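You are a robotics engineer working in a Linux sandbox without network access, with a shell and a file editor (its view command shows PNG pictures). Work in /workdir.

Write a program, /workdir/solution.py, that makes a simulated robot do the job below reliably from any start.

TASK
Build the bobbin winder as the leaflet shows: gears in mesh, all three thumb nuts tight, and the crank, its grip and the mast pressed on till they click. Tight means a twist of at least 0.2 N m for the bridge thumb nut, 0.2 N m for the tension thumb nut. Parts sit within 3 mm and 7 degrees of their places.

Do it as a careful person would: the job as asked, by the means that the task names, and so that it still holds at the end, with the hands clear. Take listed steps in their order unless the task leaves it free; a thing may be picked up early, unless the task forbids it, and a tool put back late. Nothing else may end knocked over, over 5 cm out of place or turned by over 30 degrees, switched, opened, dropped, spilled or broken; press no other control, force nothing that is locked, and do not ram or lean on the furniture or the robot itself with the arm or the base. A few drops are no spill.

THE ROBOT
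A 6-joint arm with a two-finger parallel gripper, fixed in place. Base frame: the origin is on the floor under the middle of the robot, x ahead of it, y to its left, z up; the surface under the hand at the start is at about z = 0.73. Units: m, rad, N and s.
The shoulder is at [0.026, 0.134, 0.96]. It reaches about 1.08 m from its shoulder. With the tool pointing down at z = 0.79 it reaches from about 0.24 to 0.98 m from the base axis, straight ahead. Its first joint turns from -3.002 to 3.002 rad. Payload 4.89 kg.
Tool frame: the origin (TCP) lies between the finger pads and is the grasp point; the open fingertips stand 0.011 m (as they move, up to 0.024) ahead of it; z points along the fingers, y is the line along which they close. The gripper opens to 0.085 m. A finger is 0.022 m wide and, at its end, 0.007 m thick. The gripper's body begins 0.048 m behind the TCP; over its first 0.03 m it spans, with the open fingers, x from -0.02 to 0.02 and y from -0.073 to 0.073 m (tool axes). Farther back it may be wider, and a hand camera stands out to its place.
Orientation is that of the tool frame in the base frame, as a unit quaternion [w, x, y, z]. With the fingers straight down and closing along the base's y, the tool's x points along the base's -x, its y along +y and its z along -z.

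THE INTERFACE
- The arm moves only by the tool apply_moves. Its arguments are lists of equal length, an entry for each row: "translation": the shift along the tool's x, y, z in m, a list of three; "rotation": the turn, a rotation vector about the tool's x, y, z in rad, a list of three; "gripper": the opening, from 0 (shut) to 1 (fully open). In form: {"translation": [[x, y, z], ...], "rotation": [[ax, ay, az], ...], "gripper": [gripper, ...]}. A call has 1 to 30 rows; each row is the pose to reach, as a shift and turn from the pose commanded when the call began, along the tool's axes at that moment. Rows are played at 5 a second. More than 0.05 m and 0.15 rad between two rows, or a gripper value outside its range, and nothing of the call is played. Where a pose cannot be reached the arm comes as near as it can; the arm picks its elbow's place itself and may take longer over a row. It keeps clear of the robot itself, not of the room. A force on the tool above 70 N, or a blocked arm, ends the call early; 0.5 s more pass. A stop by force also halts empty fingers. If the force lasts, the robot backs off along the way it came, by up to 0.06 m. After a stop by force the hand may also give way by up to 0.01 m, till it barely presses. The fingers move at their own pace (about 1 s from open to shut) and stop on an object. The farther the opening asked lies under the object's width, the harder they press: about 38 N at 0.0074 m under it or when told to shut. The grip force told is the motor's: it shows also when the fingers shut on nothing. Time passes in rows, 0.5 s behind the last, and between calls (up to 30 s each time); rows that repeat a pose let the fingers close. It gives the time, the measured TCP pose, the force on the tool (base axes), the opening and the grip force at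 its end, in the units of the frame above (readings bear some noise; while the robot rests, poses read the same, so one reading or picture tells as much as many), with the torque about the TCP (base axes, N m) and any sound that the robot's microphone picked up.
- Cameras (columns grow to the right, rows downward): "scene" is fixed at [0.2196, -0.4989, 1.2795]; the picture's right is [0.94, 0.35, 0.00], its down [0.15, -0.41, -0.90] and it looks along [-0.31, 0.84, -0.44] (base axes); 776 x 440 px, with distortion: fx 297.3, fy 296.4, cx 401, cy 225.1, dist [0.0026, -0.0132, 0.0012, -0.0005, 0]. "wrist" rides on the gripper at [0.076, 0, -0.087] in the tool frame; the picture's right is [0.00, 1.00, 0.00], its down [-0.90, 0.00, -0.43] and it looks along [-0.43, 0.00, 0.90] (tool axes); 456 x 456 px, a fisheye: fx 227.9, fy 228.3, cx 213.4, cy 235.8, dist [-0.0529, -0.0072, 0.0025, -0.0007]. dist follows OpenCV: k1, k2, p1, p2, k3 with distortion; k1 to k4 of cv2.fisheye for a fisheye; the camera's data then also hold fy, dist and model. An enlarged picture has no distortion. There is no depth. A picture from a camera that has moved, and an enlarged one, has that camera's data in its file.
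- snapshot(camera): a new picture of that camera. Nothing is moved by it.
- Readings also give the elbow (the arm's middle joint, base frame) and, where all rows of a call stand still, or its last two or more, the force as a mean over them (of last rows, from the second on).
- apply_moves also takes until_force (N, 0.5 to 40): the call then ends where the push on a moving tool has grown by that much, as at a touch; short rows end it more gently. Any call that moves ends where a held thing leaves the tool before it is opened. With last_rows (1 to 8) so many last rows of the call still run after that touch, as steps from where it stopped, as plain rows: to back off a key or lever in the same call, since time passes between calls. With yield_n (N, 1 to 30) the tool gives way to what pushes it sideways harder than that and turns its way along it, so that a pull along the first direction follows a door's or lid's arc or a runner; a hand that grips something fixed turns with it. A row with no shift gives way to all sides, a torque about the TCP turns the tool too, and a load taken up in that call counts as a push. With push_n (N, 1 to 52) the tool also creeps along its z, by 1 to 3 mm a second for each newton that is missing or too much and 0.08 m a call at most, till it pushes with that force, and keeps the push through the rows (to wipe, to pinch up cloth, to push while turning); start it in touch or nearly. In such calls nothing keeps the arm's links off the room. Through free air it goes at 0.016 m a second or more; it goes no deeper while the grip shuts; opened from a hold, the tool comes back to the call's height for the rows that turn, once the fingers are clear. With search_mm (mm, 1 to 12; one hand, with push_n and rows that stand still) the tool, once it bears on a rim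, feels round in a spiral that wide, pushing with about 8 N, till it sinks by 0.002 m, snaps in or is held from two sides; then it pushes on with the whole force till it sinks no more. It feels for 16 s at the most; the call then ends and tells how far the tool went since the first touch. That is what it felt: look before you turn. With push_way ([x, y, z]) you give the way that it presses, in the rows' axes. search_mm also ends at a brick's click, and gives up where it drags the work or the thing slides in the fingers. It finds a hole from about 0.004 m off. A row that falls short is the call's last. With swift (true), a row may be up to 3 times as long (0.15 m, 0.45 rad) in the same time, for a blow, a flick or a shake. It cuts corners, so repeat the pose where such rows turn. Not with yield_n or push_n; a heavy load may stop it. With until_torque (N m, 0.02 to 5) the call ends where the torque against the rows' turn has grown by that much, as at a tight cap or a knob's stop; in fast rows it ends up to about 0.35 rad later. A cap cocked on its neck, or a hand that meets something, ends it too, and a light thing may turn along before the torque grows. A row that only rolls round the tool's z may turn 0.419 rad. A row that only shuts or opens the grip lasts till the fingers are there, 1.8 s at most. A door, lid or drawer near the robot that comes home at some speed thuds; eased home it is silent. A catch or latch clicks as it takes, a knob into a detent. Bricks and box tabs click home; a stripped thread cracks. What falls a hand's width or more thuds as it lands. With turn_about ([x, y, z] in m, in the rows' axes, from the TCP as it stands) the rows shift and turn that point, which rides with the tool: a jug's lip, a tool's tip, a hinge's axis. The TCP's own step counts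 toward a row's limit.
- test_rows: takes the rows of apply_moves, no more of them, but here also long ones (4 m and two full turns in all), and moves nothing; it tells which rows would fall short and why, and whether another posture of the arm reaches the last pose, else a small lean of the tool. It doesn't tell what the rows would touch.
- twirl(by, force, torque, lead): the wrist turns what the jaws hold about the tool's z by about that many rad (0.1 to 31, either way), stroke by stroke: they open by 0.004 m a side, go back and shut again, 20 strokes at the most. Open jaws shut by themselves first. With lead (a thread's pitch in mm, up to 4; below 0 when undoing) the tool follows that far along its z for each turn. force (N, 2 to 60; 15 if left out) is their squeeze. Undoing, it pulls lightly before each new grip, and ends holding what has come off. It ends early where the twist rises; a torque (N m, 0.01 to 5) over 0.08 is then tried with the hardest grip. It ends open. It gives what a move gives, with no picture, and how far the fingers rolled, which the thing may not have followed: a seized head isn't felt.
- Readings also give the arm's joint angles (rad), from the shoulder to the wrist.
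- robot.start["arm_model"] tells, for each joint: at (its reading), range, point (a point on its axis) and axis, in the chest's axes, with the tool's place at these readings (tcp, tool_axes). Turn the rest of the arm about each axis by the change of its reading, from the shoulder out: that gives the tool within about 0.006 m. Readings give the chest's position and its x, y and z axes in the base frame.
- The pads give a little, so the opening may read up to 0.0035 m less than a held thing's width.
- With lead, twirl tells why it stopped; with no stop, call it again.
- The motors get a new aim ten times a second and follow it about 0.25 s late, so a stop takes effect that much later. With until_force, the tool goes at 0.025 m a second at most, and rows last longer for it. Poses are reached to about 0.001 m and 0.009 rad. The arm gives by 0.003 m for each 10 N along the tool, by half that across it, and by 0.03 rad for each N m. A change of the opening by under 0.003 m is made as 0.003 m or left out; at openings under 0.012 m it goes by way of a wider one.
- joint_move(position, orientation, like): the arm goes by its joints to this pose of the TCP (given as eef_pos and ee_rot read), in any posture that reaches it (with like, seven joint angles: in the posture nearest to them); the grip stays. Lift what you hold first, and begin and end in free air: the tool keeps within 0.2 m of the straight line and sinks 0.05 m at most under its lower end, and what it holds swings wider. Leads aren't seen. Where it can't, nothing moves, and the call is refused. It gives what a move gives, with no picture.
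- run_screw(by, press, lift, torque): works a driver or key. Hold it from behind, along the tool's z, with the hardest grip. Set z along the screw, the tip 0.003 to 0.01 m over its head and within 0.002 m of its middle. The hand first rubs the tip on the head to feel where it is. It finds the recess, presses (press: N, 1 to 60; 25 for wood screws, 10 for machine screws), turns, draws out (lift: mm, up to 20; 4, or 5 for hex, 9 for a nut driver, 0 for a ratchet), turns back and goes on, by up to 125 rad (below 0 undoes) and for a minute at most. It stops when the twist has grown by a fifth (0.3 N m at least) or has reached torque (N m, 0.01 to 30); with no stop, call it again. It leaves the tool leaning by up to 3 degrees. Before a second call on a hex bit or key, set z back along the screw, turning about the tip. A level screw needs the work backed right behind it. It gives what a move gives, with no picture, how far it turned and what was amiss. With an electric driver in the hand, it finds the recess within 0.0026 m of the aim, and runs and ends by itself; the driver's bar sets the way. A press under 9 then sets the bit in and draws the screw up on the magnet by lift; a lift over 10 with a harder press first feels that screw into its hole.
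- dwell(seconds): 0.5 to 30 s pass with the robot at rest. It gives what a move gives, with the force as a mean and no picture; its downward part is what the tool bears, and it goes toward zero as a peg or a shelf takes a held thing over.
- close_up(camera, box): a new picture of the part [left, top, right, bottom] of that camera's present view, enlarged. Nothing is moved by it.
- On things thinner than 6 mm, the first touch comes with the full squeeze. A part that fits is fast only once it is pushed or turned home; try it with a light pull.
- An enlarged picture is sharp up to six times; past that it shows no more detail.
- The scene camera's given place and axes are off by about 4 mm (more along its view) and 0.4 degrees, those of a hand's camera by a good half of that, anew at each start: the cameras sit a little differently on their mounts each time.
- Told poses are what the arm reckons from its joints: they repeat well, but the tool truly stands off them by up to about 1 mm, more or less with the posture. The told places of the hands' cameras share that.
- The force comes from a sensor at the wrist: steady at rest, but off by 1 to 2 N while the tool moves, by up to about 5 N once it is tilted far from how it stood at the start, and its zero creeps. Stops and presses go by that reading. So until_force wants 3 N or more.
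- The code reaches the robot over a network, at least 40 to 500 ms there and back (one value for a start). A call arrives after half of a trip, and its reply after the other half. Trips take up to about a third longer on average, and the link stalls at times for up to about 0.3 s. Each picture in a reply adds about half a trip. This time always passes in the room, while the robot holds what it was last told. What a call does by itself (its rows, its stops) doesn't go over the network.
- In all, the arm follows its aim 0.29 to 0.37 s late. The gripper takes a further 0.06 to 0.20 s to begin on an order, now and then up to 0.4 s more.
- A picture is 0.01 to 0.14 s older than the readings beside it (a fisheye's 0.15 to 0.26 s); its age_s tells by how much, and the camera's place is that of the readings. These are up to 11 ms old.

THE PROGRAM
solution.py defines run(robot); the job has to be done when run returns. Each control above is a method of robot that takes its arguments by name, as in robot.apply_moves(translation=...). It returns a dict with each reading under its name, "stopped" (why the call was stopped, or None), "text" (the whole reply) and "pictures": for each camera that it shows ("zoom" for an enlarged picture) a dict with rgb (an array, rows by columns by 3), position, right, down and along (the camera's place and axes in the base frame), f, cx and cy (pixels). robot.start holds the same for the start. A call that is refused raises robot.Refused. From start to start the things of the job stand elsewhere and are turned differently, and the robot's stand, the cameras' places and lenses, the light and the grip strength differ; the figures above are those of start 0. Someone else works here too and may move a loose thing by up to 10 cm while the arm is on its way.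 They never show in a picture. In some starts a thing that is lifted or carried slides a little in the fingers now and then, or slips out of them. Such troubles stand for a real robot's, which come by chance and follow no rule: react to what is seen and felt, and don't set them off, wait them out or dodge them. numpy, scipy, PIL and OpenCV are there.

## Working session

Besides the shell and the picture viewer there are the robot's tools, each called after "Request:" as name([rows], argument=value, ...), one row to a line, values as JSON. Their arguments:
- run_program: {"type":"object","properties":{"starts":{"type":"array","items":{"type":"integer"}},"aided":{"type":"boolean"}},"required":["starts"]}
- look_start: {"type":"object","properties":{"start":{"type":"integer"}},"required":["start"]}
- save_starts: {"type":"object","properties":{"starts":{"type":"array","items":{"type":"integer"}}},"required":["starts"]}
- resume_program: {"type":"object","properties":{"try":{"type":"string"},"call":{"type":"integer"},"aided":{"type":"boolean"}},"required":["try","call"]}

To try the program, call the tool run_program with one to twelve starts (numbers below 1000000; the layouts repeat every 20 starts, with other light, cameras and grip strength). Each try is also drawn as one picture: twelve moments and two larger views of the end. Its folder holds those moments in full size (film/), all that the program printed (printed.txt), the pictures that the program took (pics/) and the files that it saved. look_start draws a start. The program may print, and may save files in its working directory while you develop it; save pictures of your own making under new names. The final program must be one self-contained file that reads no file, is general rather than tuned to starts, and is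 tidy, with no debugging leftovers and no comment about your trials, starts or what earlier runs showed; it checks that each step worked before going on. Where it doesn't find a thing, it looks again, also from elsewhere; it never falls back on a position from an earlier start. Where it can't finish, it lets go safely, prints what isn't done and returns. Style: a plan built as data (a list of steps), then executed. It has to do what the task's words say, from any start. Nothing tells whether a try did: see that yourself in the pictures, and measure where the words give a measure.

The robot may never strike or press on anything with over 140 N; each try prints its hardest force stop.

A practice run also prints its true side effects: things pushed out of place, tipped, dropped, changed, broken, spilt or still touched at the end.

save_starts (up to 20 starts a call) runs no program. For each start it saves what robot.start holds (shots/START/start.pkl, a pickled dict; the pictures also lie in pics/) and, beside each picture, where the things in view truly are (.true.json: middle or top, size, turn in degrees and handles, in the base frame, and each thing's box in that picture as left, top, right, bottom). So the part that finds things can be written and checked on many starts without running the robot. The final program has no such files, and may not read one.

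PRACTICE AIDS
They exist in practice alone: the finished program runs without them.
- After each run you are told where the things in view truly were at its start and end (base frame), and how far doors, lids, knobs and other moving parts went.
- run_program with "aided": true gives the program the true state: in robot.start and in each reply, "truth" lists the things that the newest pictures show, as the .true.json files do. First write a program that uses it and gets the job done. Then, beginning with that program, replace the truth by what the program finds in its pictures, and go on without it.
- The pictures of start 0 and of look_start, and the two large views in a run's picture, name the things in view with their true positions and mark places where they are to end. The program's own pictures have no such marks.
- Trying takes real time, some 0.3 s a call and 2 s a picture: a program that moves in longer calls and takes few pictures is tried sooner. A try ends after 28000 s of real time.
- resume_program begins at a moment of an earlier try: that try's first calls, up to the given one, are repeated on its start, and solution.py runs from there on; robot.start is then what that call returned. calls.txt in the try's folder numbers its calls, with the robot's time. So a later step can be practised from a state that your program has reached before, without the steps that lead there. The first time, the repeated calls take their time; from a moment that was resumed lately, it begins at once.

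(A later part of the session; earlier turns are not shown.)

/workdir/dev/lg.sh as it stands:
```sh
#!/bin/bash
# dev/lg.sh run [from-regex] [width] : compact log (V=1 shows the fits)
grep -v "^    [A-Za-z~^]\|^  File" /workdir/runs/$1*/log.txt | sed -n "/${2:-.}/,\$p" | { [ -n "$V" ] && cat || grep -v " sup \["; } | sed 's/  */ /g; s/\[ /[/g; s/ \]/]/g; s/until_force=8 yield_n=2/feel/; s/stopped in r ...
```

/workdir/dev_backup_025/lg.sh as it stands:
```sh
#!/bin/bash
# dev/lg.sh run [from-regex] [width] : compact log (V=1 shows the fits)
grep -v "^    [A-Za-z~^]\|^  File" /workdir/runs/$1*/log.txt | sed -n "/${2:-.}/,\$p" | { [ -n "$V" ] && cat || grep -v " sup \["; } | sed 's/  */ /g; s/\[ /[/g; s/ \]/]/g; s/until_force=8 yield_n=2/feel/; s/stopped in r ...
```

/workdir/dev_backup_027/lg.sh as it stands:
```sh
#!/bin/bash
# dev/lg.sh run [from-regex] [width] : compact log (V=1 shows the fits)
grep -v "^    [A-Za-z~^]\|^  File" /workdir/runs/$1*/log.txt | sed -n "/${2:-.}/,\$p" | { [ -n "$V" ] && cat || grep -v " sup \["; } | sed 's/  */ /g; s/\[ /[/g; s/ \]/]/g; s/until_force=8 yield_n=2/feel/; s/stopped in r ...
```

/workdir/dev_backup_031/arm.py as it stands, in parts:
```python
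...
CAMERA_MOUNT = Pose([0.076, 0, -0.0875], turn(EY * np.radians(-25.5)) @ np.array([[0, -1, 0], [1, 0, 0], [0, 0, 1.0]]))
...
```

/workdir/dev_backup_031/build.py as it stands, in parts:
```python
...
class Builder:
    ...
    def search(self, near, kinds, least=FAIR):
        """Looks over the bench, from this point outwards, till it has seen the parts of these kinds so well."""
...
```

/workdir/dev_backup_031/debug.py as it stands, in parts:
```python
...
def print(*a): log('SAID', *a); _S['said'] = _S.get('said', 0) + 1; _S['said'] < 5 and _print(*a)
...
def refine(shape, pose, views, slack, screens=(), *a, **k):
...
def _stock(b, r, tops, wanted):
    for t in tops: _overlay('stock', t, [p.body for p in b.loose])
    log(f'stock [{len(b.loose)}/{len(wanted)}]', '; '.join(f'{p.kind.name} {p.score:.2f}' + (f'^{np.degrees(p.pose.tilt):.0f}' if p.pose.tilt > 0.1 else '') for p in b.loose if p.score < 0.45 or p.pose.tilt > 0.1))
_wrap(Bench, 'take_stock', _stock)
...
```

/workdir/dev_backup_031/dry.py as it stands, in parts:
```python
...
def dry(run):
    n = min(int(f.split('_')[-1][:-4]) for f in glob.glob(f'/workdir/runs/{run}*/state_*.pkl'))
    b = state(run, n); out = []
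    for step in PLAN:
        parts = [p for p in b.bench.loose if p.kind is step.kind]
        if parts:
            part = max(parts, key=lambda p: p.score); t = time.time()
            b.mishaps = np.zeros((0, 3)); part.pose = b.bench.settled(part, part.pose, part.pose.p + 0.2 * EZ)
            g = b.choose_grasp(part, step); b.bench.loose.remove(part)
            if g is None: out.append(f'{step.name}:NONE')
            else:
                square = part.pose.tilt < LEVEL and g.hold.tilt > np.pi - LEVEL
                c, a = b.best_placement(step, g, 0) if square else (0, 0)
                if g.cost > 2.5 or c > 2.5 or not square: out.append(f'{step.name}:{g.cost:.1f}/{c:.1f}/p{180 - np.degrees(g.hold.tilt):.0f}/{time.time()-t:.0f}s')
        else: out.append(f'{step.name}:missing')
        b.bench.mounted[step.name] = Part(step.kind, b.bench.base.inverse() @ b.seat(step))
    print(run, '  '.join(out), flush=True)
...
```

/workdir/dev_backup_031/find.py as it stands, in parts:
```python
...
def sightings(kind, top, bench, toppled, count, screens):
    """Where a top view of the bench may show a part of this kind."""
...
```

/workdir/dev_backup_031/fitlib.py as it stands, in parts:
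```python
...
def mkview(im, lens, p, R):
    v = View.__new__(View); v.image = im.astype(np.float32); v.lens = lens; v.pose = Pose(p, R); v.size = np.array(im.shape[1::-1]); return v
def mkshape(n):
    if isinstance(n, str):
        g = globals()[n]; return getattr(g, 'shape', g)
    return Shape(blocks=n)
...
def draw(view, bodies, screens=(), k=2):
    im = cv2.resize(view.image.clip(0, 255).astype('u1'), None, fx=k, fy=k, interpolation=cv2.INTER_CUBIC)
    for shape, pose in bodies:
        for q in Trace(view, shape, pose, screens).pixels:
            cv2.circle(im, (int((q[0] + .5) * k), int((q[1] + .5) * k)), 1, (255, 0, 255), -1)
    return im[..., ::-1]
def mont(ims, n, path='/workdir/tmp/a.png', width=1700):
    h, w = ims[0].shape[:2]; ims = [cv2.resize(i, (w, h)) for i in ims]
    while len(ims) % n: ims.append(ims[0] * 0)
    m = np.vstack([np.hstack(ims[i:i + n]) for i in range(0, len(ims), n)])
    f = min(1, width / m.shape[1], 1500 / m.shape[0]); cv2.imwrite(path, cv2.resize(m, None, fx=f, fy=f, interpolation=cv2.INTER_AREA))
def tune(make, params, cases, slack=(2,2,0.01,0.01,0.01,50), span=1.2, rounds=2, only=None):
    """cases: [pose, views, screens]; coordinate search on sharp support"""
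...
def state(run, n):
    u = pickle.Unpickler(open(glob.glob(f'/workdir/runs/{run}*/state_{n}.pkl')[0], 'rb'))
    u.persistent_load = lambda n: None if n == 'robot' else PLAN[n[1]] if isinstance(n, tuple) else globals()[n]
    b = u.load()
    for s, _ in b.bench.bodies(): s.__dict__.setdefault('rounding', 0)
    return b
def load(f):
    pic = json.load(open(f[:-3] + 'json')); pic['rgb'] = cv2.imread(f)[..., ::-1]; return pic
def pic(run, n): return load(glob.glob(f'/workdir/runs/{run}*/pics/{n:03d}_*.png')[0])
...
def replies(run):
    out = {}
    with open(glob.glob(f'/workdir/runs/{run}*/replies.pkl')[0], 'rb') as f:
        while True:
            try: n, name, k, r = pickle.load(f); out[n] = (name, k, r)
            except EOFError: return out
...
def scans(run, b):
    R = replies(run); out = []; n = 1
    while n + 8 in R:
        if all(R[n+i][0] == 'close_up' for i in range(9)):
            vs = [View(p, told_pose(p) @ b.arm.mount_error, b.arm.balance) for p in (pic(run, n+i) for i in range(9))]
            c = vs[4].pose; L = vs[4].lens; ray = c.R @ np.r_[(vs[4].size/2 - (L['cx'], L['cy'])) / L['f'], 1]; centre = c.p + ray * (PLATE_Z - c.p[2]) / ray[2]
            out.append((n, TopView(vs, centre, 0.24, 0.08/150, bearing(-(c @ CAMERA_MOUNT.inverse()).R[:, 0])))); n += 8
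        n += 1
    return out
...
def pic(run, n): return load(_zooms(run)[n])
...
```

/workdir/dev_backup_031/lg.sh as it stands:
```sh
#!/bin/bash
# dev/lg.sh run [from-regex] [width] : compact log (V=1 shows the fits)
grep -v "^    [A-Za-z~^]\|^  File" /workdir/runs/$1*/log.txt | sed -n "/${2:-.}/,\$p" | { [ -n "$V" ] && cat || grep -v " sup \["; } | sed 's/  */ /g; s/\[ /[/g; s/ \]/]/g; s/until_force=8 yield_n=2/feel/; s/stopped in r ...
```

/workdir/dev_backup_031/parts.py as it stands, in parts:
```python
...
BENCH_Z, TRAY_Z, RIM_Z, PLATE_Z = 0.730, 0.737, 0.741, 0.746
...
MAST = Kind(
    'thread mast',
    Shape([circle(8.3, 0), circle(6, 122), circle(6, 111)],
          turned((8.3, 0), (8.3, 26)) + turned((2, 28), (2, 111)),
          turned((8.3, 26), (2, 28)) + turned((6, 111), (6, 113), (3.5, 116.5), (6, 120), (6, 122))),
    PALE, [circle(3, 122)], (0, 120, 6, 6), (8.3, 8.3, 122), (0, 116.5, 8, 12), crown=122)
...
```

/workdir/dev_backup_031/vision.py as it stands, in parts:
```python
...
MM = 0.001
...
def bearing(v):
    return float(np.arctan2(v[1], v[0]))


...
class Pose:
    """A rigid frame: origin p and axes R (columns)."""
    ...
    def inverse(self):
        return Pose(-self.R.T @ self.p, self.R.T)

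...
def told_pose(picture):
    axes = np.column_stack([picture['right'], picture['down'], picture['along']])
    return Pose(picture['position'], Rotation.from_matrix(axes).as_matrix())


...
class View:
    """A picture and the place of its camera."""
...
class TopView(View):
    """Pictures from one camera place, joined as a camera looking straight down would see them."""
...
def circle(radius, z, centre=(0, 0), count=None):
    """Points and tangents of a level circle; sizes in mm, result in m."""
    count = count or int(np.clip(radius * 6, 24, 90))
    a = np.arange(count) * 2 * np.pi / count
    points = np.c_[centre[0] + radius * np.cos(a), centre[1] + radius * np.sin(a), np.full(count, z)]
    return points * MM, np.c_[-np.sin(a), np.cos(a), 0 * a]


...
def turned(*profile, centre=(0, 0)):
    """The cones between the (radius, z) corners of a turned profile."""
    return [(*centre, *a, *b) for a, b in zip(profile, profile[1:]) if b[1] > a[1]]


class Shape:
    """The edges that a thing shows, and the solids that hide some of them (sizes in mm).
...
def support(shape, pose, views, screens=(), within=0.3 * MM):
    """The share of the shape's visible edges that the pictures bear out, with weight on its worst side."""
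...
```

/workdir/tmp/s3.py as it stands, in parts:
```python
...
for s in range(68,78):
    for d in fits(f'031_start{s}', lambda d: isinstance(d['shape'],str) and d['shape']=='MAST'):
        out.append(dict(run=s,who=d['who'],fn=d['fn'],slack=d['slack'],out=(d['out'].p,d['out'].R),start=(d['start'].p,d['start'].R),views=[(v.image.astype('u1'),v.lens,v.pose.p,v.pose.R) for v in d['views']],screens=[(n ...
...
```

View /workdir/tmp/a.png

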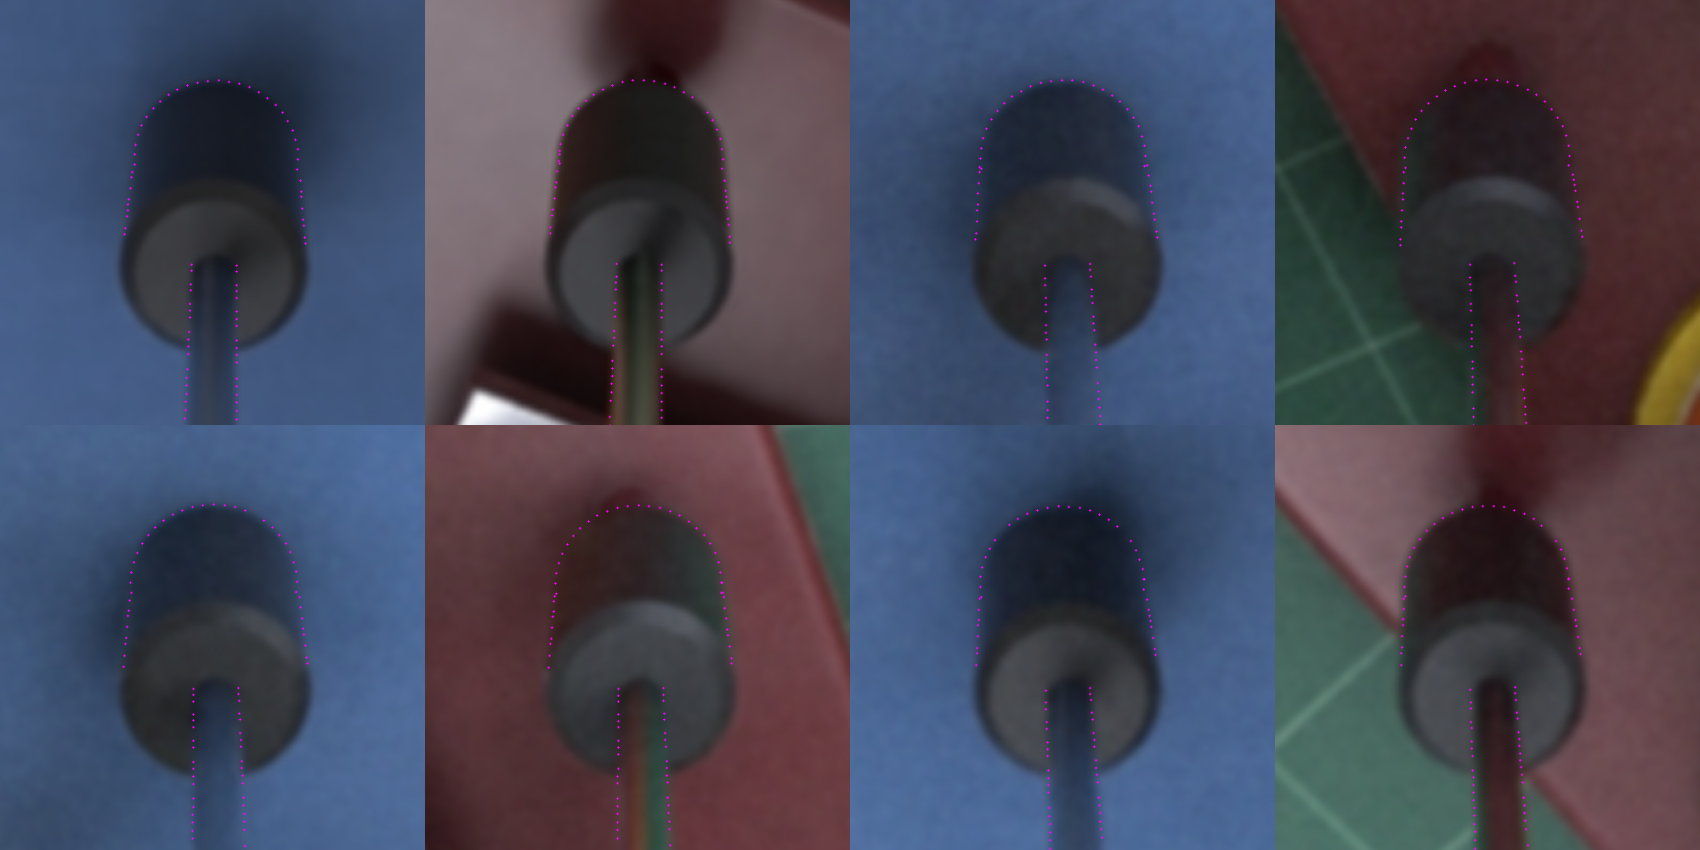

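```bash
cd /workdir; cat > tmp/s4.py <<'E'
exec(open('/workdir/dev/fitlib.py').read())
D=pickle.load(open('/workdir/tmp/mast.pkl','rb'))
def scr(d): return [(mkshape(n),Pose(p,R)) for n,p,R in d['screens']]
cases=[[Pose(*d['out']),[mkview(*v) for v in d['views']],scr(d)] for d in D if d['who']=='fit' and d['run'] not in (71,75)]
def make(z1,r2,z2):
    return Shape([circle(8.3, 0), circle(8.3,z1), circle(r2,z2), circle(6, 122), circle(6, 111)],
          turned((8.3, 0), (8.3, z1)) + turned((2, z2), (2, 111)),
          turned((8.3, z1), (r2, z2)) + turned((6, 111), (6, 113), (3.5, 116.5), (6, 120), (6, 122)))
print('old',np.array([support(MAST.shape,c[0],c[1],c[2],within=0.15*MM) for c in cases]))
p=tune(make,dict(z1=25.5,r2=7.1,z2=28),cases,span=1.5,rounds=3)
new=make(**p)
import collections
r=collections.defaultdict(list)
for d in D:
    vs=[mkview(*v) for v in d['views']]; s=scr(d); q=Pose(*d['out'])
    a=support(MAST.shape,q,vs,s); b=support(new,refine(new,q,vs,d['slack'],s,reaches=(0.6,0.4)),vs,s); r[d['who']].append((a,b))
for k,v in r.items(): v=np.array(v); print(k,len(v),v.mean(0),v.min(0),(v[:,1]-v[:,0]).min())
mont([draw(c[1][0],[(new,c[0])],k=3)[300:1300,400:950] for c in cases[:6]],6)
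E
timeout 560 python3 tmp/s4.py
```

```text
old [0.5  0.55 0.39 0.41 0.42 0.37 0.47 0.47 0.6  0.55 0.43 0.47 0.57 0.55 0.62 0.61]
start [0.41 0.42 0.33 0.3  0.31 0.26 0.32 0.31 0.43 0.42 0.34 0.33 0.39 0.41 0.45 0.4 ]
{'z1': np.float64(27.0), 'r2': np.float64(8.6), 'z2': np.float64(29.0)} [0.48 0.52 0.38 0.41 0.42 0.36 0.47 0.49 0.57 0.54 0.45 0.47 0.57 0.53 0.59 0.59]
{'z1': np.float64(27.5), 'r2': np.float64(8.6), 'z2': np.float64(29.0)} [0.5  0.53 0.36 0.4  0.45 0.36 0.46 0.5  0.57 0.55 0.4  0.47 0.58 0.55 0.59 0.59]
{'z1': np.float64(27.8), 'r2': np.float64(8.5), 'z2': np.float64(29.0)} [0.5  0.53 0.38 0.41 0.45 0.37 0.46 0.51 0.58 0.55 0.44 0.47 0.58 0.56 0.59 0.6 ]
locate 10 [0.97 0.91] [0.87 0.52] -0.34532629395918946
measure 30 [0.65 0.64] [0.46 0.44] -0.07603993986045976
fit 22 [0.47 0.47] [0.11 0.13] -0.14969902017646203
sight_mounted 60 [0.53 0.56] [0.39 0.44] -0.0221187151029012
```

```bash
cd /workdir; cat > tmp/s5.py <<'E'
exec(open('/workdir/dev/fitlib.py').read())
D=pickle.load(open('/workdir/tmp/mast.pkl','rb'))
def scr(d): return [(mkshape(n),Pose(p,R)) for n,p,R in d['screens']]
cases=[[Pose(*d['out']),[mkview(*v) for v in d['views']],scr(d)] for d in D if d['who']=='fit' and d['run'] not in (71,75)]
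def make(z1,r,r0):
    return Shape([circle(r0, 0), circle(r,z1), circle(6, 122), circle(6, 111)],
          turned((r0, 0), (r, z1)) + turned((2, z1+1.5), (2, 111)),
          turned((r, z1), (7, z1+1.5)) + turned((6, 111), (6, 113), (3.5, 116.5), (6, 120), (6, 122)))
p=tune(make,dict(z1=28,r=8.4,r0=8.3),cases,span=0.6,rounds=2)
new=make(**p)
import collections
r=collections.defaultdict(list); ims=[]
for d in D:
    vs=[mkview(*v) for v in d['views']]; s=scr(d); q=Pose(*d['out'])
    q2=refine(new,q,vs,d['slack'],s,reaches=(0.6,0.4))
    a=support(MAST.shape,q,vs,s); b=support(new,q2,vs,s); r[d['who']].append((a,b))
    if d['who']=='locate': ims.append(cv2.resize(draw(vs[0],[(new,q2)],s),(500,500)))
for k,v in r.items(): v=np.array(v); print(k,len(v),v.mean(0),v.min(0),(v[:,1]-v[:,0]).min())
print(np.array(r['locate']).T)
mont(ims,5)
E
timeout 560 python3 tmp/s5.py; grep -n "MAST" dev/find.py dev/bench.py dev/build.py
```

```text
start [0.45 0.52 0.43 0.43 0.39 0.36 0.43 0.46 0.53 0.49 0.46 0.48 0.53 0.51 0.56 0.55]
{'z1': np.float64(28.6), 'r': np.float64(8.6), 'r0': np.float64(8.3)} [0.48 0.54 0.38 0.42 0.43 0.36 0.46 0.49 0.57 0.54 0.46 0.48 0.57 0.56 0.59 0.59]
{'z1': np.float64(28.8), 'r': np.float64(8.47), 'r0': np.float64(8.23)} [0.5  0.54 0.39 0.42 0.45 0.38 0.47 0.51 0.58 0.55 0.45 0.48 0.58 0.56 0.6  0.61]
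locate 10 [0.97 0.91] [0.87 0.52] -0.34321776748762667
measure 30 [0.65 0.64] [0.46 0.44] -0.06161306788810339
fit 22 [0.47 0.47] [0.11 0.12] -0.13734261266899112
sight_mounted 60 [0.53 0.57] [0.39 0.43] -0.019415142160155163
[[0.98 0.97 0.99 0.97 0.99 0.87 0.97 0.99 0.98 0.97]
 [0.98 0.97 0.96 0.97 0.96 0.52 0.97 0.95 0.98 0.88]]
dev/build.py:42:    on_post('thread mast', MAST, 'mast', 0, 'press'),
```

```bash
cd /workdir; grep -n "LIKELY\s*[,=]\|^SURE\|def sightings" -A1 dev/find.py | head; cat > tmp/s6.py <<'E'
exec(open('/workdir/dev/fitlib.py').read())
import dataclasses
new=Shape([circle(8.3, 0), circle(8.4,28.7), circle(6, 122), circle(6, 111)],
          turned((8.3, 0), (8.4, 28.7)) + turned((2, 30), (2, 111)),
          turned((8.4, 28.7), (7, 30)) + turned((6, 111), (6, 113), (3.5, 116.5), (6, 120), (6, 122)))
M2=dataclasses.replace(MAST,shape=new)
for s in range(68,78):
    run=f'031_start{s}'
    n = min(int(f.split('_')[-1][:-4]) for f in glob.glob(f'/workdir/runs/{run}*/state_*.pkl'))
    b=state(run,n); m=[p for p in b.bench.loose if p.kind is MAST][0]
    R=replies(run); k=1; tops=[]
    while k+8<=n:
        if all(R[k+i][0]=='close_up' for i in range(9)):
            vs=[View(p, told_pose(p) @ b.arm.mount_error, b.arm.balance) for p in (pic(run,k+i) for i in range(9))]
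            c = vs[4].pose; L = vs[4].lens; ray = c.R @ np.r_[(vs[4].size/2 - (L['cx'], L['cy'])) / L['f'], 1]; centre = c.p + ray * (PLATE_Z - c.p[2]) / ray[2]
            tops.append(TopView(vs, centre, 0.24, 0.08/150, bearing(-(c @ CAMERA_MOUNT.inverse()).R[:, 0]))); k+=8
        k+=1
    line=f'{s} stock {m.score:.2f}'
    for K in (MAST,M2):
        ss=[p for t in tops for p in sightings(K,t,b.bench,False,3)]
        line+='  | true '+' '.join(f'{p.score:.2f}' for p in ss if np.linalg.norm(p.pose.p-m.pose.p)<0.004)+' false '+' '.join(f'{p.score:.2f}' for p in ss if np.linalg.norm(p.pose.p-m.pose.p)>=0.004 and p.score>0.15)
    print(line,flush=True)
E
timeout 560 python3 tmp/s6.py
```

```text
125:def sightings(kind, top, bench, toppled, count, screens):
126-    """Where a top view of the bench may show a part of this kind."""Traceback (most recent call last):
  File "/workdir/tmp/s6.py", line 20, in <module>
    ss=[p for t in tops for p in sightings(K,t,b.bench,False,3)]
                                 ~~~~~~~~~^^^^^^^^^^^^^^^^^^^^^
TypeError: sightings() missing 1 required positional argument: 'screens'
```

```bash
cd /workdir; sed -i 's/sightings(K,t,b.bench,False,3)/sightings(K,t,b.bench,False,3,[])/' tmp/s6.py; timeout 560 python3 tmp/s6.py; cat dev/find.py
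```

```text
68 stock 0.71  | true 0.70 false 0.19  | true 0.73 false 
69 stock 0.68  | true 0.68 false 0.17 0.18  | true 0.72 false 
70 stock 0.68  | true 0.67 false 0.22  | true 0.72 false 
71 stock 0.74  | true 0.74 false 0.20 0.18  | true 0.75 false 
72 stock 0.72  | true 0.71 false 0.19  | true 0.74 false 
73 stock 0.70  | true 0.70 false 0.23 0.18 0.22  | true 0.74 false 0.16 0.15
74 stock 0.73  | true 0.72 0.69 false 0.15 0.15 0.22 0.18  | true 0.77 0.69 false 
75 stock 0.71  | true 0.68 false 0.18  | true 0.74 false 
76 stock 0.70  | true 0.73 false 0.18  | true 0.74 false 
77 stock 0.74  | true 0.73 false 0.20  | true 0.76 false 


# ----------------------------------------------------------------------------- finding parts

@dataclass(eq=False)
class Part:
    kind: Kind
    pose: Pose
    score: float = 0.0
    doubts: int = 0

    @property
    def middle(self):
        return self.pose.at([self.kind.blot[0] * MM, 0, self.kind.size[2] * MM / 2])

    @property
    def radius(self):
        half_length, half_width, height = self.kind.size
        return MM * np.hypot(np.hypot(half_length, half_width * (half_length != half_width)), height / 2)

    @property
    def body(self):
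        return self.kind.shape, self.pose

    def is_at(self, other):
        return self.kind is other.kind and np.linalg.norm(self.middle - other.middle) < 0.008

    def covers(self, other, eye):
        """Whether an eye sees the other part's patch of colour in line with this part."""
        spot = other.pose.at([other.kind.blot[0] * MM, 0, other.kind.blot[1] * MM])
        line = spot + np.outer(np.arange(-0.13, 0.13, 0.002), unit(eye - spot))
        return self.kind.shape.distance(self.pose.local(line)).min() < 2 * MM


def patches(mask, least=50):
    """The outlines of a mask's patches, the largest first."""
    outlines = cv2.findContours(mask.astype(np.uint8), cv2.RETR_EXTERNAL, cv2.CHAIN_APPROX_NONE)[0]
    return sorted((o for o in outlines if cv2.contourArea(o) >= least), key=cv2.contourArea, reverse=True)


def opened(mask, size):
    return cv2.morphologyEx(mask.astype(np.uint8), cv2.MORPH_OPEN, np.ones((size, size), np.uint8))


def box_round(top, outline, z):
    """The smallest level rectangle round an outline: its frame, x along it, and its half sizes."""
    a, b, c, _ = top.place(cv2.boxPoints(cv2.minAreaRect(outline)), z)
    long, short = sorted((b - a, c - b), key=np.linalg.norm, reverse=True)
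    return upright((a + c) / 2, bearing(long)), np.linalg.norm([long, short], axis=1) / 2


def blots(top, masks, half_length, half_width, z, count):
    """Where any of the masks has patches of this size (m): pixel, yaw and how clearly, the clearest first."""
    scale = top.lens['f'] / (top.pose.p[2] - z)
    shrink = max(1.0, scale * half_width / 6)
    small = cv2.resize(np.dstack(masks).astype(np.float32), None, fx=1 / shrink, fy=1 / shrink, interpolation=cv2.INTER_AREA)
    band = max(4 * MM, 0.4 * half_width)
    reach = int((np.hypot(half_length, half_width) + band) * scale / shrink) + 1
    x, y = np.meshgrid(*[np.arange(-reach, reach + 1) * shrink / scale] * 2)
    angles = [0.0] if half_length == half_width else np.arange(0, np.pi, 4 * MM / half_length)
    responses = []
    for a in angles:
        outside = np.hypot(x, y) - half_width if len(angles) == 1 else np.maximum(
            np.abs(x * np.cos(a) + y * np.sin(a)) - half_length, np.abs(y * np.cos(a) - x * np.sin(a)) - half_width)
        inner, outer = outside <= 0, (outside > 0) & (outside <= band)
        responses.append(np.atleast_3d(cv2.filter2D(small, -1, inner / inner.sum() - outer / outer.sum())).max(2))
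    best, which, found = np.max(responses, 0), np.argmax(responses, 0), []
    while len(found) < count and best.max() > 0.12:
        row, column = np.unravel_index(best.argmax(), best.shape)
        found.append(((np.array([column, row]) + 0.5) * shrink - 0.5, top.pose.yaw - angles[which[row, column]],
                      float(best[row, column])))
        cv2.circle(best, (int(column), int(row)), int((half_width + band) * scale / shrink), 0.0, -1)
    return found


def side_tilts(kind):
    """The tilts at which a turned part lies on its side."""
    r0, z0, r1, z1 = kind.shape.solids[:, 2:].T
    corners = np.c_[np.r_[r0, r1, -r0, -r1], np.r_[z0, z1, z0, z1]]
    hull = cv2.convexHull(corners.astype(np.float32))[:, 0].astype(float)
    sides = np.roll(hull, -1, 0) - hull
    return [np.arccos(unit(side)[0]) for side in sides
            if unit(side)[1] > 0.3 and side[1] > max(5, 0.25 * kind.size[2]) * MM]


def attitudes(kind, yaw, toppled):
    """The axes with which a part may stand, or else lean, lie or stand on its head."""
    if kind.period > np.pi:
        ways = product(np.array([-3.5, 0, 3.5]) / kind.size[0], kind.falls) if toppled else [(0, (0, 0))]
        return [turn(EZ * (yaw + end + off)) @ turn(EY * pitch) @ turn(EX * roll)
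                for off, (roll, pitch) in ways for end in (0, np.pi)]
    if not toppled:
        return [turn(EZ * a) for a in np.arange(4 if kind.period else 1) * kind.outline_period / 4]
    tips = [(0.45, 8), (0.85, 12), (np.pi, int(kind.headstand))]
    tips += [(tilt, int(np.clip(kind.size[2], 24, 72))) for tilt in side_tilts(kind)]
    return [turn(heading(2 * np.pi * i / count) * tilt) for tilt, count in tips for i in range(count)]


def colouring(kind, pose, views, screens=()):
    """How well the pictures show a part's colour at this pose: 0.25 to 1."""
    points, hits = np.vstack([line[0] for line in kind.skin]), []
    for view in views:
        world = pose.at(points[~kind.shape.hides(points, pose.local(view.pose.p))])
        world = world[~hidden(world, view.pose.p, screens) & (view.margin(view.pixels(world)) > 0)]
        hits += list(kind.colour.mask(view.colours(world))) if len(world) else []
    return min(1.0, 0.25 + (np.mean(hits) if hits else 0.5))


def likeness(kind, pose, views, screens=()):
    """How well the pictures bear out a part at this pose, by its edges and its colour: 0 to 1."""
    shown = max(np.mean(view.margin(view.pixels(pose.at(kind.shape.hull))) > 0) for view in views)
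    return support(kind.shape, pose, views, screens) * colouring(kind, pose, views, screens) * min(1.0, 1.3 * shown)


def oriented(kind, pose, views, screens=()):
    """Of the poses that share this one's outline, the one that the part's mark bears out."""
    if kind.mark is None:
        return pose
    middle = Pose((kind.blot[0] * MM, 0, 0))
    poses = [pose @ middle @ upright((0, 0, 0), i * kind.repeat) @ middle.inverse()
             for i in range(round(kind.period / kind.repeat))]
    return max(poses, key=lambda pose: support(kind.mark, pose, views, screens, within=0.5 * MM))


def sightings(kind, top, bench, toppled, count, screens):
    """Where a top view of the bench may show a part of this kind."""
    x, z, half_length, half_width = np.array(kind.blot) * MM
    along, z = (z - min(z, half_width) / 2, min(z, half_width)) if toppled else (z, z)
    found = []
    shown = top.standing_out(max(0.055, 5 * half_width, min(0.11, 3.5 * half_length)))
    masks = [mask & shown for mask in kind.colour.masks(top.image)]
    for pixel, yaw, clarity in blots(top, masks, half_length, half_width, TRAY_Z + z, 4 * count):
        level = bench.floor(top.place(pixel, TRAY_Z + z))
        if level is None or hidden([top.place(pixel, level + z / 2)], top.pose.p, screens)[0]:
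            continue
        level += REST * MM * (kind.rests is not None and level == TRAY_Z and not toppled)
        tries = []
        for axes in attitudes(kind, yaw, toppled):
            offset = axes @ (x, 0, along)
            pose = Pose(top.place(pixel, level - (kind.shape.hull @ axes[2]).min() + offset[2]) - offset, axes)
            tries.append(slide_search(kind.shape, pose, top, (EX, EY), 5 * MM + 0.3 * half_width))
        fits = []
        for _, pose in sorted(tries, key=lambda t: -t[0])[:3 if toppled else 2]:
            lean = 0.1 if toppled else 0.02 if kind is CRANK else 0.003
            pose = refine(kind.shape, pose, [top], np.array([0.003, 0.003, lean / 100, lean, lean, 0.1]), screens,
                          reaches=(3, 1.5, 0.8, 0.5))
            odds = min(1.0, 0.45 + clarity) * (0.85 if toppled else 1) * (1 if bench.has_room(kind.shape, pose) else 0.6)
            fits.append(Part(kind, pose, odds * likeness(kind, pose, [top], screens)))
        found += sorted((part for part in fits if bench.floor(part.middle)), key=lambda part: -part.score)[:1]
        if len(found) == count:
            break
    return sorted(found, key=lambda part: -part.score)


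def alternatives(part, top, side, screens):
    """Of all attitudes that a part may have where it is, those that best meet two views; roughly placed."""
    kind, centre, ray = part.kind, part.pose.local(part.middle), unit(top.pose.p - part.middle)

    def ranked(starts, span):
        tries = []
        for start, spin in product(starts, np.arange(3 if 0 < kind.period < np.pi else 1) * kind.outline_period / 3):
            above, pose = slide_search(kind.shape, start @ upright(-centre, spin), top, (EX, EY), span, screens)
            aside, pose = slide_search(kind.shape, pose, side, [ray], 0.012, screens)
            tries.append(((above + aside) * colouring(kind, pose, [top, side], screens), pose))
        return [pose for _, pose in sorted(tries, key=lambda t: -t[0])]
    rough = ranked([Pose(part.middle, axes) for toppled in (False, True) for axes in attitudes(kind, part.pose.yaw, toppled)],
                   3 * MM + 0.3 * min(part.radius, 0.05))
    tips = [np.eye(3)] + [turn(heading(a) * 0.2) for a in np.arange(6) * np.pi / 3]
    return [ranked([pose @ Pose(centre, tip) for tip in tips], 3 * MM)[0] for pose in rough[:5]]
```

```bash
cd /workdir; cat runs/0[23]*/log.txt | grep -o "heard: [^|]*" | sort | uniq -c; dev/lg.sh 031_start69 '== left thumb nut' 260 | head -34; cat runs/031*/log.txt | grep twirl | grep -o "gap [0-9.]* gf [0-9.]*" | awk '{printf "%d/%d ", $2, $4}'
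```

```text
     90 heard: snap
      7 heard: thud
== left thumb nut #158 t=323.3 real 454
 grasp [102.11 581.52 737.] yaw 3.7 tilt 0.1 sc 0.59 cost 0.35 gap 36 pitch 0 roll -1.00 [0. 0. 29.47]
 measured True [102.27 581.53 737.] yaw 3.7 tilt 0.0 sc 0.51
 #164 t 338.0 z 765.9 gap 26.1 gf 50.8 F [-0.3 0.1 0.2] Tz 0.01 
 held [0.29 0.01 29.02] tilt 0.3 yaw -165.8 sc 0.53
 held [0.33 -0.09 29.03] tilt 0.3 yaw -162.9 sc 0.57
 #170 feel t 349.9 z 801.1 gap 26.1 gf 51.1 F [-0.2 0.7 -1.] Tz 0.0 STOP: touch 
 left 6.07 side [-0.37 -0.33]
 #171 t 351.7 z 801.1 gap 36.7 gf 0.2 F [-0.3 0.7 -0.3] Tz 0.02 
 height 5.98 yaw -14.9
 #175 twirl  t 420.2 z 801.8 gap 38.2 gf 0.1 F [0.2 0.8 -0.4] Tz -0.02 fingers rolled: 17.104|strokes: 6
 #177 twirl  t 485.7 z 799.0 gap 38.2 gf 0.0 F [-0.7 0. -0.4] Tz 0.0 fingers rolled: 15.708|strokes: 6
 #179 twirl  t 528.5 z 800.7 gap 47.6 gf 51.2 F [-0.7 0.7 -1.1] Tz 0.06 STOP: the grip shut on nothing fingers rolled: 3.142|strokes: 2|stopped: the grip shut on nothing
 #180 t 534.7 z 800.8 gap 47.6 gf 51.0 F [-0.8 0.4 1.8] Tz 0.08 
SAID left thumb nut: the left thumb nut is not fast
== left thumb nut #182 t=538.8 real 808
 height 0.57 yaw -14.9
 #188 twirl  t 564.6 z 797.7 gap 37.8 gf 0.0 F [0. 0.3 -1.1] Tz 0.0 STOP: TWIST fingers rolled: 1.885|strokes: 3
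 #189 t 566.0 z 797.7 gap 35.1 gf 0.0 F [-0.1 0.6 -1.] Tz -0.01 
 height -0.40 yaw -14.9
== right thumb nut #191 t=567.8 real 857
 grasp [601.83 100.33 737.] yaw -6.1 tilt 0.1 sc 0.55 cost 0.88 gap 36 pitch 0 roll 2.42 [0. 0. 29.47]
 measured True [602.41 99.92 737.48] yaw -6.0 tilt 3.4 sc 0.58
 grasp [602.41 99.92 737.48] yaw -6.0 tilt 3.4 sc 0.58 cost 0.83 gap 36 pitch 0 roll 2.67 [0. 0. 29.47]
 measured True [602.38 99.69 737.17] yaw -6.0 tilt 4.4 sc 0.58
 #199 t 586.0 z 766.4 gap 25.7 gf 49.6 F [-0.3 0.5 0.] Tz 0.01 
 held [0.44 0.08 29.58] tilt 0.3 yaw -23.8 sc 0.58
 held [0.38 0.07 29.58] tilt 0.2 yaw -23.8 sc 0.54
 #205 feel t 599.1 z 801.0 gap 25.7 gf 50.1 F [-0.7 1.8 -0.4] Tz -0.02 STOP: touch 
 left 5.42 side [0.41 -0.7]
 #206 t 600.6 z 801.0 gap 36.3 gf 0.0 F [0. 0.7 -0.6] Tz 0.0 
 height 5.82 yaw 60.0
 #210 twirl  t 672.6 z 799.8 gap 37.8 gf 0.0 F [0.6 0.1 -0.6] Tz 0.0 fingers rolled: 21.118|strokes: 7
 #212 twirl  t 737.2 z 798.2 gap 37.8 gf 0.0 F [0.2 0.3 -0.3] Tz 0.0 fingers rolled: 15.708|strokes: 6
38/0 38/0 38/0 38/0 38/0 38/0 38/0 38/0 38/0 38/0 38/0 47/51 37/0 37/0 37/0 37/0 37/0 37/0 37/0 38/0 38/0 38/0 38/0 38/0 38/0 38/0 38/0 39/0 38/0 38/0 38/0 38/0 38/0 38/0 38/0 37/0 38/0 38/0 38/0 59/0 38/0 38/0 39/0 38/0 38/0 39/0 38/0 38/0 85/0 38/0 38/0 38/0 38/0 38/0 38/0 38/0 38/0 85/0 38/0 38/0 38/0 38/0 38/0 38/0 37/0 37/0 37/0 38/0 37/0 37/0 37/0 38/0 38/0 38/0 38/0 38/0 38/0 38/0 38/0 38/0 38/0 39/0 38/0 38/0 38/0 38/0 38/0 39/0 38/0 38/0 38/0 
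```

```bash
cd /workdir; for f in runs/0[23]*/log.txt; do awk -v f=$(basename $(dirname $f)) '/^==/{s=$0} /twirl/{ match($0,/gap [0-9.]*/); g=substr($0,RSTART+4,RLENGTH-4)+0; if (g>41) print f, s, $0}' $f; done | sed 's/by=31 force=15 torque=0.3 lead=1.0//; s/  */ /g' | cut -c1-260; python3 - <<'E'
exec(open('/workdir/dev/fitlib.py').read())
R=replies('031_start69'); print(R[179][2]['text']); print(repr([r.get('heard') for _,_,r in R.values() if r.get('heard')]))
E
```

```text
022_start20 == left thumb nut #140 t=276.8 real 251 #161 twirl t 474.1 z 797.1 gap 59.2 gf 0.1 F [0. 0.1 0.4] Tz 0.01 STOP: the twist at the wrist rose to the torque asked for fingers rolled: 2.147|strokes: 3|stopped: the twist at the wrist rose to the torque 
024_start38 == left thumb nut #138 t=264.3 real 287 #159 twirl t 477.0 z 799.1 gap 85.1 gf 0.1 F [-0.4 -0.1 -0.1] Tz -0.01 STOP: the twist at the wrist rose to the torque asked for fingers rolled: 3.543|strokes: 4|stopped: the twist at the wrist rose to the to
024_start48 == left thumb nut #139 t=253.1 real 266 #160 twirl t 470.4 z 794.7 gap 84.8 gf 0.1 F [0.2 0. 0.2] Tz 0.02 STOP: the twist at the wrist rose to the torque asked for fingers rolled: 3.508|strokes: 4|stopped: the twist at the wrist rose to the torque 
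027_start64 == left thumb nut #194 t=305.4 real 447 #215 twirl t 517.4 z 798.5 gap 85.3 gf 0.1 F [ 0.6 -0.2 0.4] Tz 0.01 STOP: the twist at the wrist rose to the torque asked for fingers rolled: 4.416|strokes: 4|stopped: the twist at the wrist rose to the torq
027_start67 == left thumb nut #139 t=256.1 real 375 #162 twirl t 458.3 z 798.2 gap 85.1 gf 0.0 F [-0.4 0.2 -0.2] Tz 0.02 STOP: the twist at the wrist rose to the torque asked for fingers rolled: 2.269|strokes: 3|stopped: the twist at the wrist rose to the torq
031_start69 == left thumb nut #158 t=323.3 real 454 #179 twirl t 528.5 z 800.7 gap 47.6 gf 51.2 F [-0.7 0.7 -1.1] Tz 0.06 STOP: the grip shut on nothing fingers rolled: 3.142|strokes: 2|stopped: the grip shut on nothing
031_start72 == left thumb nut #157 t=244.7 real 392 #178 twirl t 438.7 z 798.2 gap 59.2 gf 0.1 F [0. 0.7 1. ] Tz 0.0 STOP: the twist at the wrist rose to the torque asked for fingers rolled: 1.03|strokes: 2|stopped: the twist at the wrist rose to the torque as
031_start73 == left thumb nut #142 t=262.0 real 402 #163 twirl t 473.2 z 798.9 gap 85.1 gf 0.0 F [ 0.3 -0.3 0.3] Tz 0.04 STOP: the twist at the wrist rose to the torque asked for fingers rolled: 3.595|strokes: 4|stopped: the twist at the wrist rose to the torq
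031_start74 == left thumb nut #197 t=394.9 real 562 #218 twirl t 614.8 z 798.2 gap 85.2 gf 0.0 F [-0.6 1.3 0.8] Tz 0.0 STOP: the twist at the wrist rose to the torque asked for fingers rolled: 4.416|strokes: 4|stopped: the twist at the wrist rose to the torque
clock: 528.5
eef_pos: [0.377, 0.5219, 0.8007]
ee_rot: [0.002, -0.543, 0.84, -0.012]
ft_force: [-0.7, 0.7, -1.1]
mean force: [0.0, 0.61, -0.76]
ft_torque: [-0.22, -0.27, 0.06]
finger_gap: 0.0476
grasp_force: 51.2
joint angles: [0.813, 0.55, 0.0, 1.813, 2.365, 1.595, -0.335]
elbow: [0.2081, 0.1661, 1.322]
chest position: [0.0001, 0.0, 0.96]
chest axes: [[1.0, 0.0, 0.0], [0.0, 1.0, 0.0], [0.0, 0.0, 1.0]]
fingers rolled: 3.142
strokes: 2
stopped: the grip shut on nothing
['snap', 'snap', 'snap']
```

```bash
cd /workdir; ls dev/*.sh; cat > tmp/t1.py <<'E'
import pickle,glob,numpy as np,re,os
rows=[]
for f in sorted(glob.glob('/workdir/runs/0[23]*/replies.pkl')):
    run=f.split('/')[-2]; R={}
    try:
        with open(f,'rb') as h:
            while True: n,name,k,r=pickle.load(h); R[n]=(name,k,r)
    except Exception: pass
    try: log=open(f.replace('replies.pkl','log.txt')).read()
    except: continue
    m=re.search(r'== left thumb nut #(\d+)',log); e=re.search(r'== right thumb nut #(\d+)',log)
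    if not m or not e: continue
    ns=[n for n in range(int(m[1]),int(e[1])+1) if n in R and R[n][0]=='twirl' and n-1 in R]
    if not ns: continue
    odd=[n for n in ns if R[n][2]['finger_gap']>0.041]
    n=(odd or ns[-1:])[0]; a,b=R[n-1][2],R[n][2]
    p=ns[ns.index(n)-1]
    rows.append((a['eef_pos'][2]*1e3-b['fingers rolled']/6.283, run, a['eef_pos'][2]*1e3, b['eef_pos'][2]*1e3, b['fingers rolled'], b['strokes'], b['finger_gap']*1e3, sum(R[k][2]['fingers rolled'] for k in ns), np.hypot(*(np.array(b['eef_pos'])-a['eef_pos'])[:2])*1e3))
for r in sorted(rows): print('low %.1f %s start %.1f end %.1f rolled %.1f strokes %d gap %.0f total %.1f moved %.1f'%r)
E
python3 tmp/t1.py
```

```text
dev/build.sh
dev/drops.sh
dev/jug.sh
dev/lg.sh
dev/resume.sh
low 795.7 024_start38 start 796.3 end 799.1 rolled 3.5 strokes 4 gap 85 total 37.6 moved 6.4
low 796.0 031_start74 start 796.7 end 798.2 rolled 4.4 strokes 4 gap 85 total 38.1 moved 10.5
low 796.2 027_start60 start 796.6 end 796.6 rolled 2.3 strokes 4 gap 39 total 37.4 moved 0.8
low 796.2 022_start26 start 796.9 end 797.7 rolled 4.1 strokes 4 gap 39 total 37.6 moved 0.2
low 796.3 022_start20 start 796.6 end 797.1 rolled 2.1 strokes 3 gap 59 total 37.2 moved 0.9
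low 796.5 027_start64 start 797.2 end 798.5 rolled 4.4 strokes 4 gap 85 total 37.9 moved 6.6
low 796.6 024_start43 start 796.9 end 796.8 rolled 1.7 strokes 3 gap 38 total 37.7 moved 0.9
low 796.6 027_start67 start 797.0 end 798.2 rolled 2.3 strokes 3 gap 85 total 37.0 moved 0.9
low 796.7 024_start48 start 797.3 end 794.7 rolled 3.5 strokes 4 gap 85 total 37.9 moved 0.0
low 796.8 031_start70 start 797.5 end 797.1 rolled 4.4 strokes 4 gap 38 total 37.9 moved 0.4
low 796.8 024_start39 start 797.5 end 798.2 rolled 4.4 strokes 4 gap 39 total 38.1 moved 0.4
low 796.8 031_start68 start 797.3 end 797.2 rolled 3.2 strokes 4 gap 38 total 37.7 moved 0.4
low 796.8 024_start37 start 797.6 end 797.8 rolled 4.9 strokes 4 gap 38 total 37.7 moved 0.6
low 797.0 027_start65 start 797.8 end 797.7 rolled 5.3 strokes 4 gap 38 total 37.1 moved 0.8
low 797.0 027_start61 start 797.5 end 797.8 rolled 3.2 strokes 4 gap 38 total 37.7 moved 0.6
low 797.0 031_start73 start 797.6 end 798.9 rolled 3.6 strokes 4 gap 85 total 37.8 moved 3.8
low 797.0 031_start72 start 797.2 end 798.2 rolled 1.0 strokes 2 gap 59 total 37.9 moved 1.9
low 797.0 022_start22 start 797.6 end 796.7 rolled 3.5 strokes 4 gap 38 total 37.9 moved 0.6
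low 797.0 024_start36 start 797.4 end 797.0 rolled 2.2 strokes 3 gap 38 total 37.0 moved 1.1
low 797.0 027_start63 start 797.4 end 797.3 rolled 2.2 strokes 3 gap 38 total 37.8 moved 1.3
low 797.1 027_start62 start 797.5 end 797.5 rolled 2.3 strokes 3 gap 38 total 37.6 moved 0.4
low 797.1 024_start35 start 797.9 end 797.9 rolled 4.8 strokes 4 gap 38 total 37.8 moved 0.4
low 797.1 031_start71 start 797.7 end 797.5 rolled 3.5 strokes 4 gap 38 total 37.9 moved 0.8
low 797.2 031_start77 start 797.6 end 796.9 rolled 2.3 strokes 3 gap 38 total 37.5 moved 1.1
low 797.3 022_start21 start 797.8 end 798.5 rolled 3.2 strokes 4 gap 38 total 37.9 moved 1.1
low 797.4 022_start25 start 798.4 end 798.3 rolled 6.3 strokes 5 gap 38 total 37.7 moved 0.3
low 797.4 031_start69 start 797.9 end 800.7 rolled 3.1 strokes 2 gap 48 total 37.8 moved 9.0
low 797.6 031_start75 start 798.3 end 798.1 rolled 4.4 strokes 4 gap 38 total 37.4 moved 0.8
low 797.8 031_start76 start 798.2 end 798.2 rolled 2.3 strokes 3 gap 38 total 37.3 moved 0.9
```

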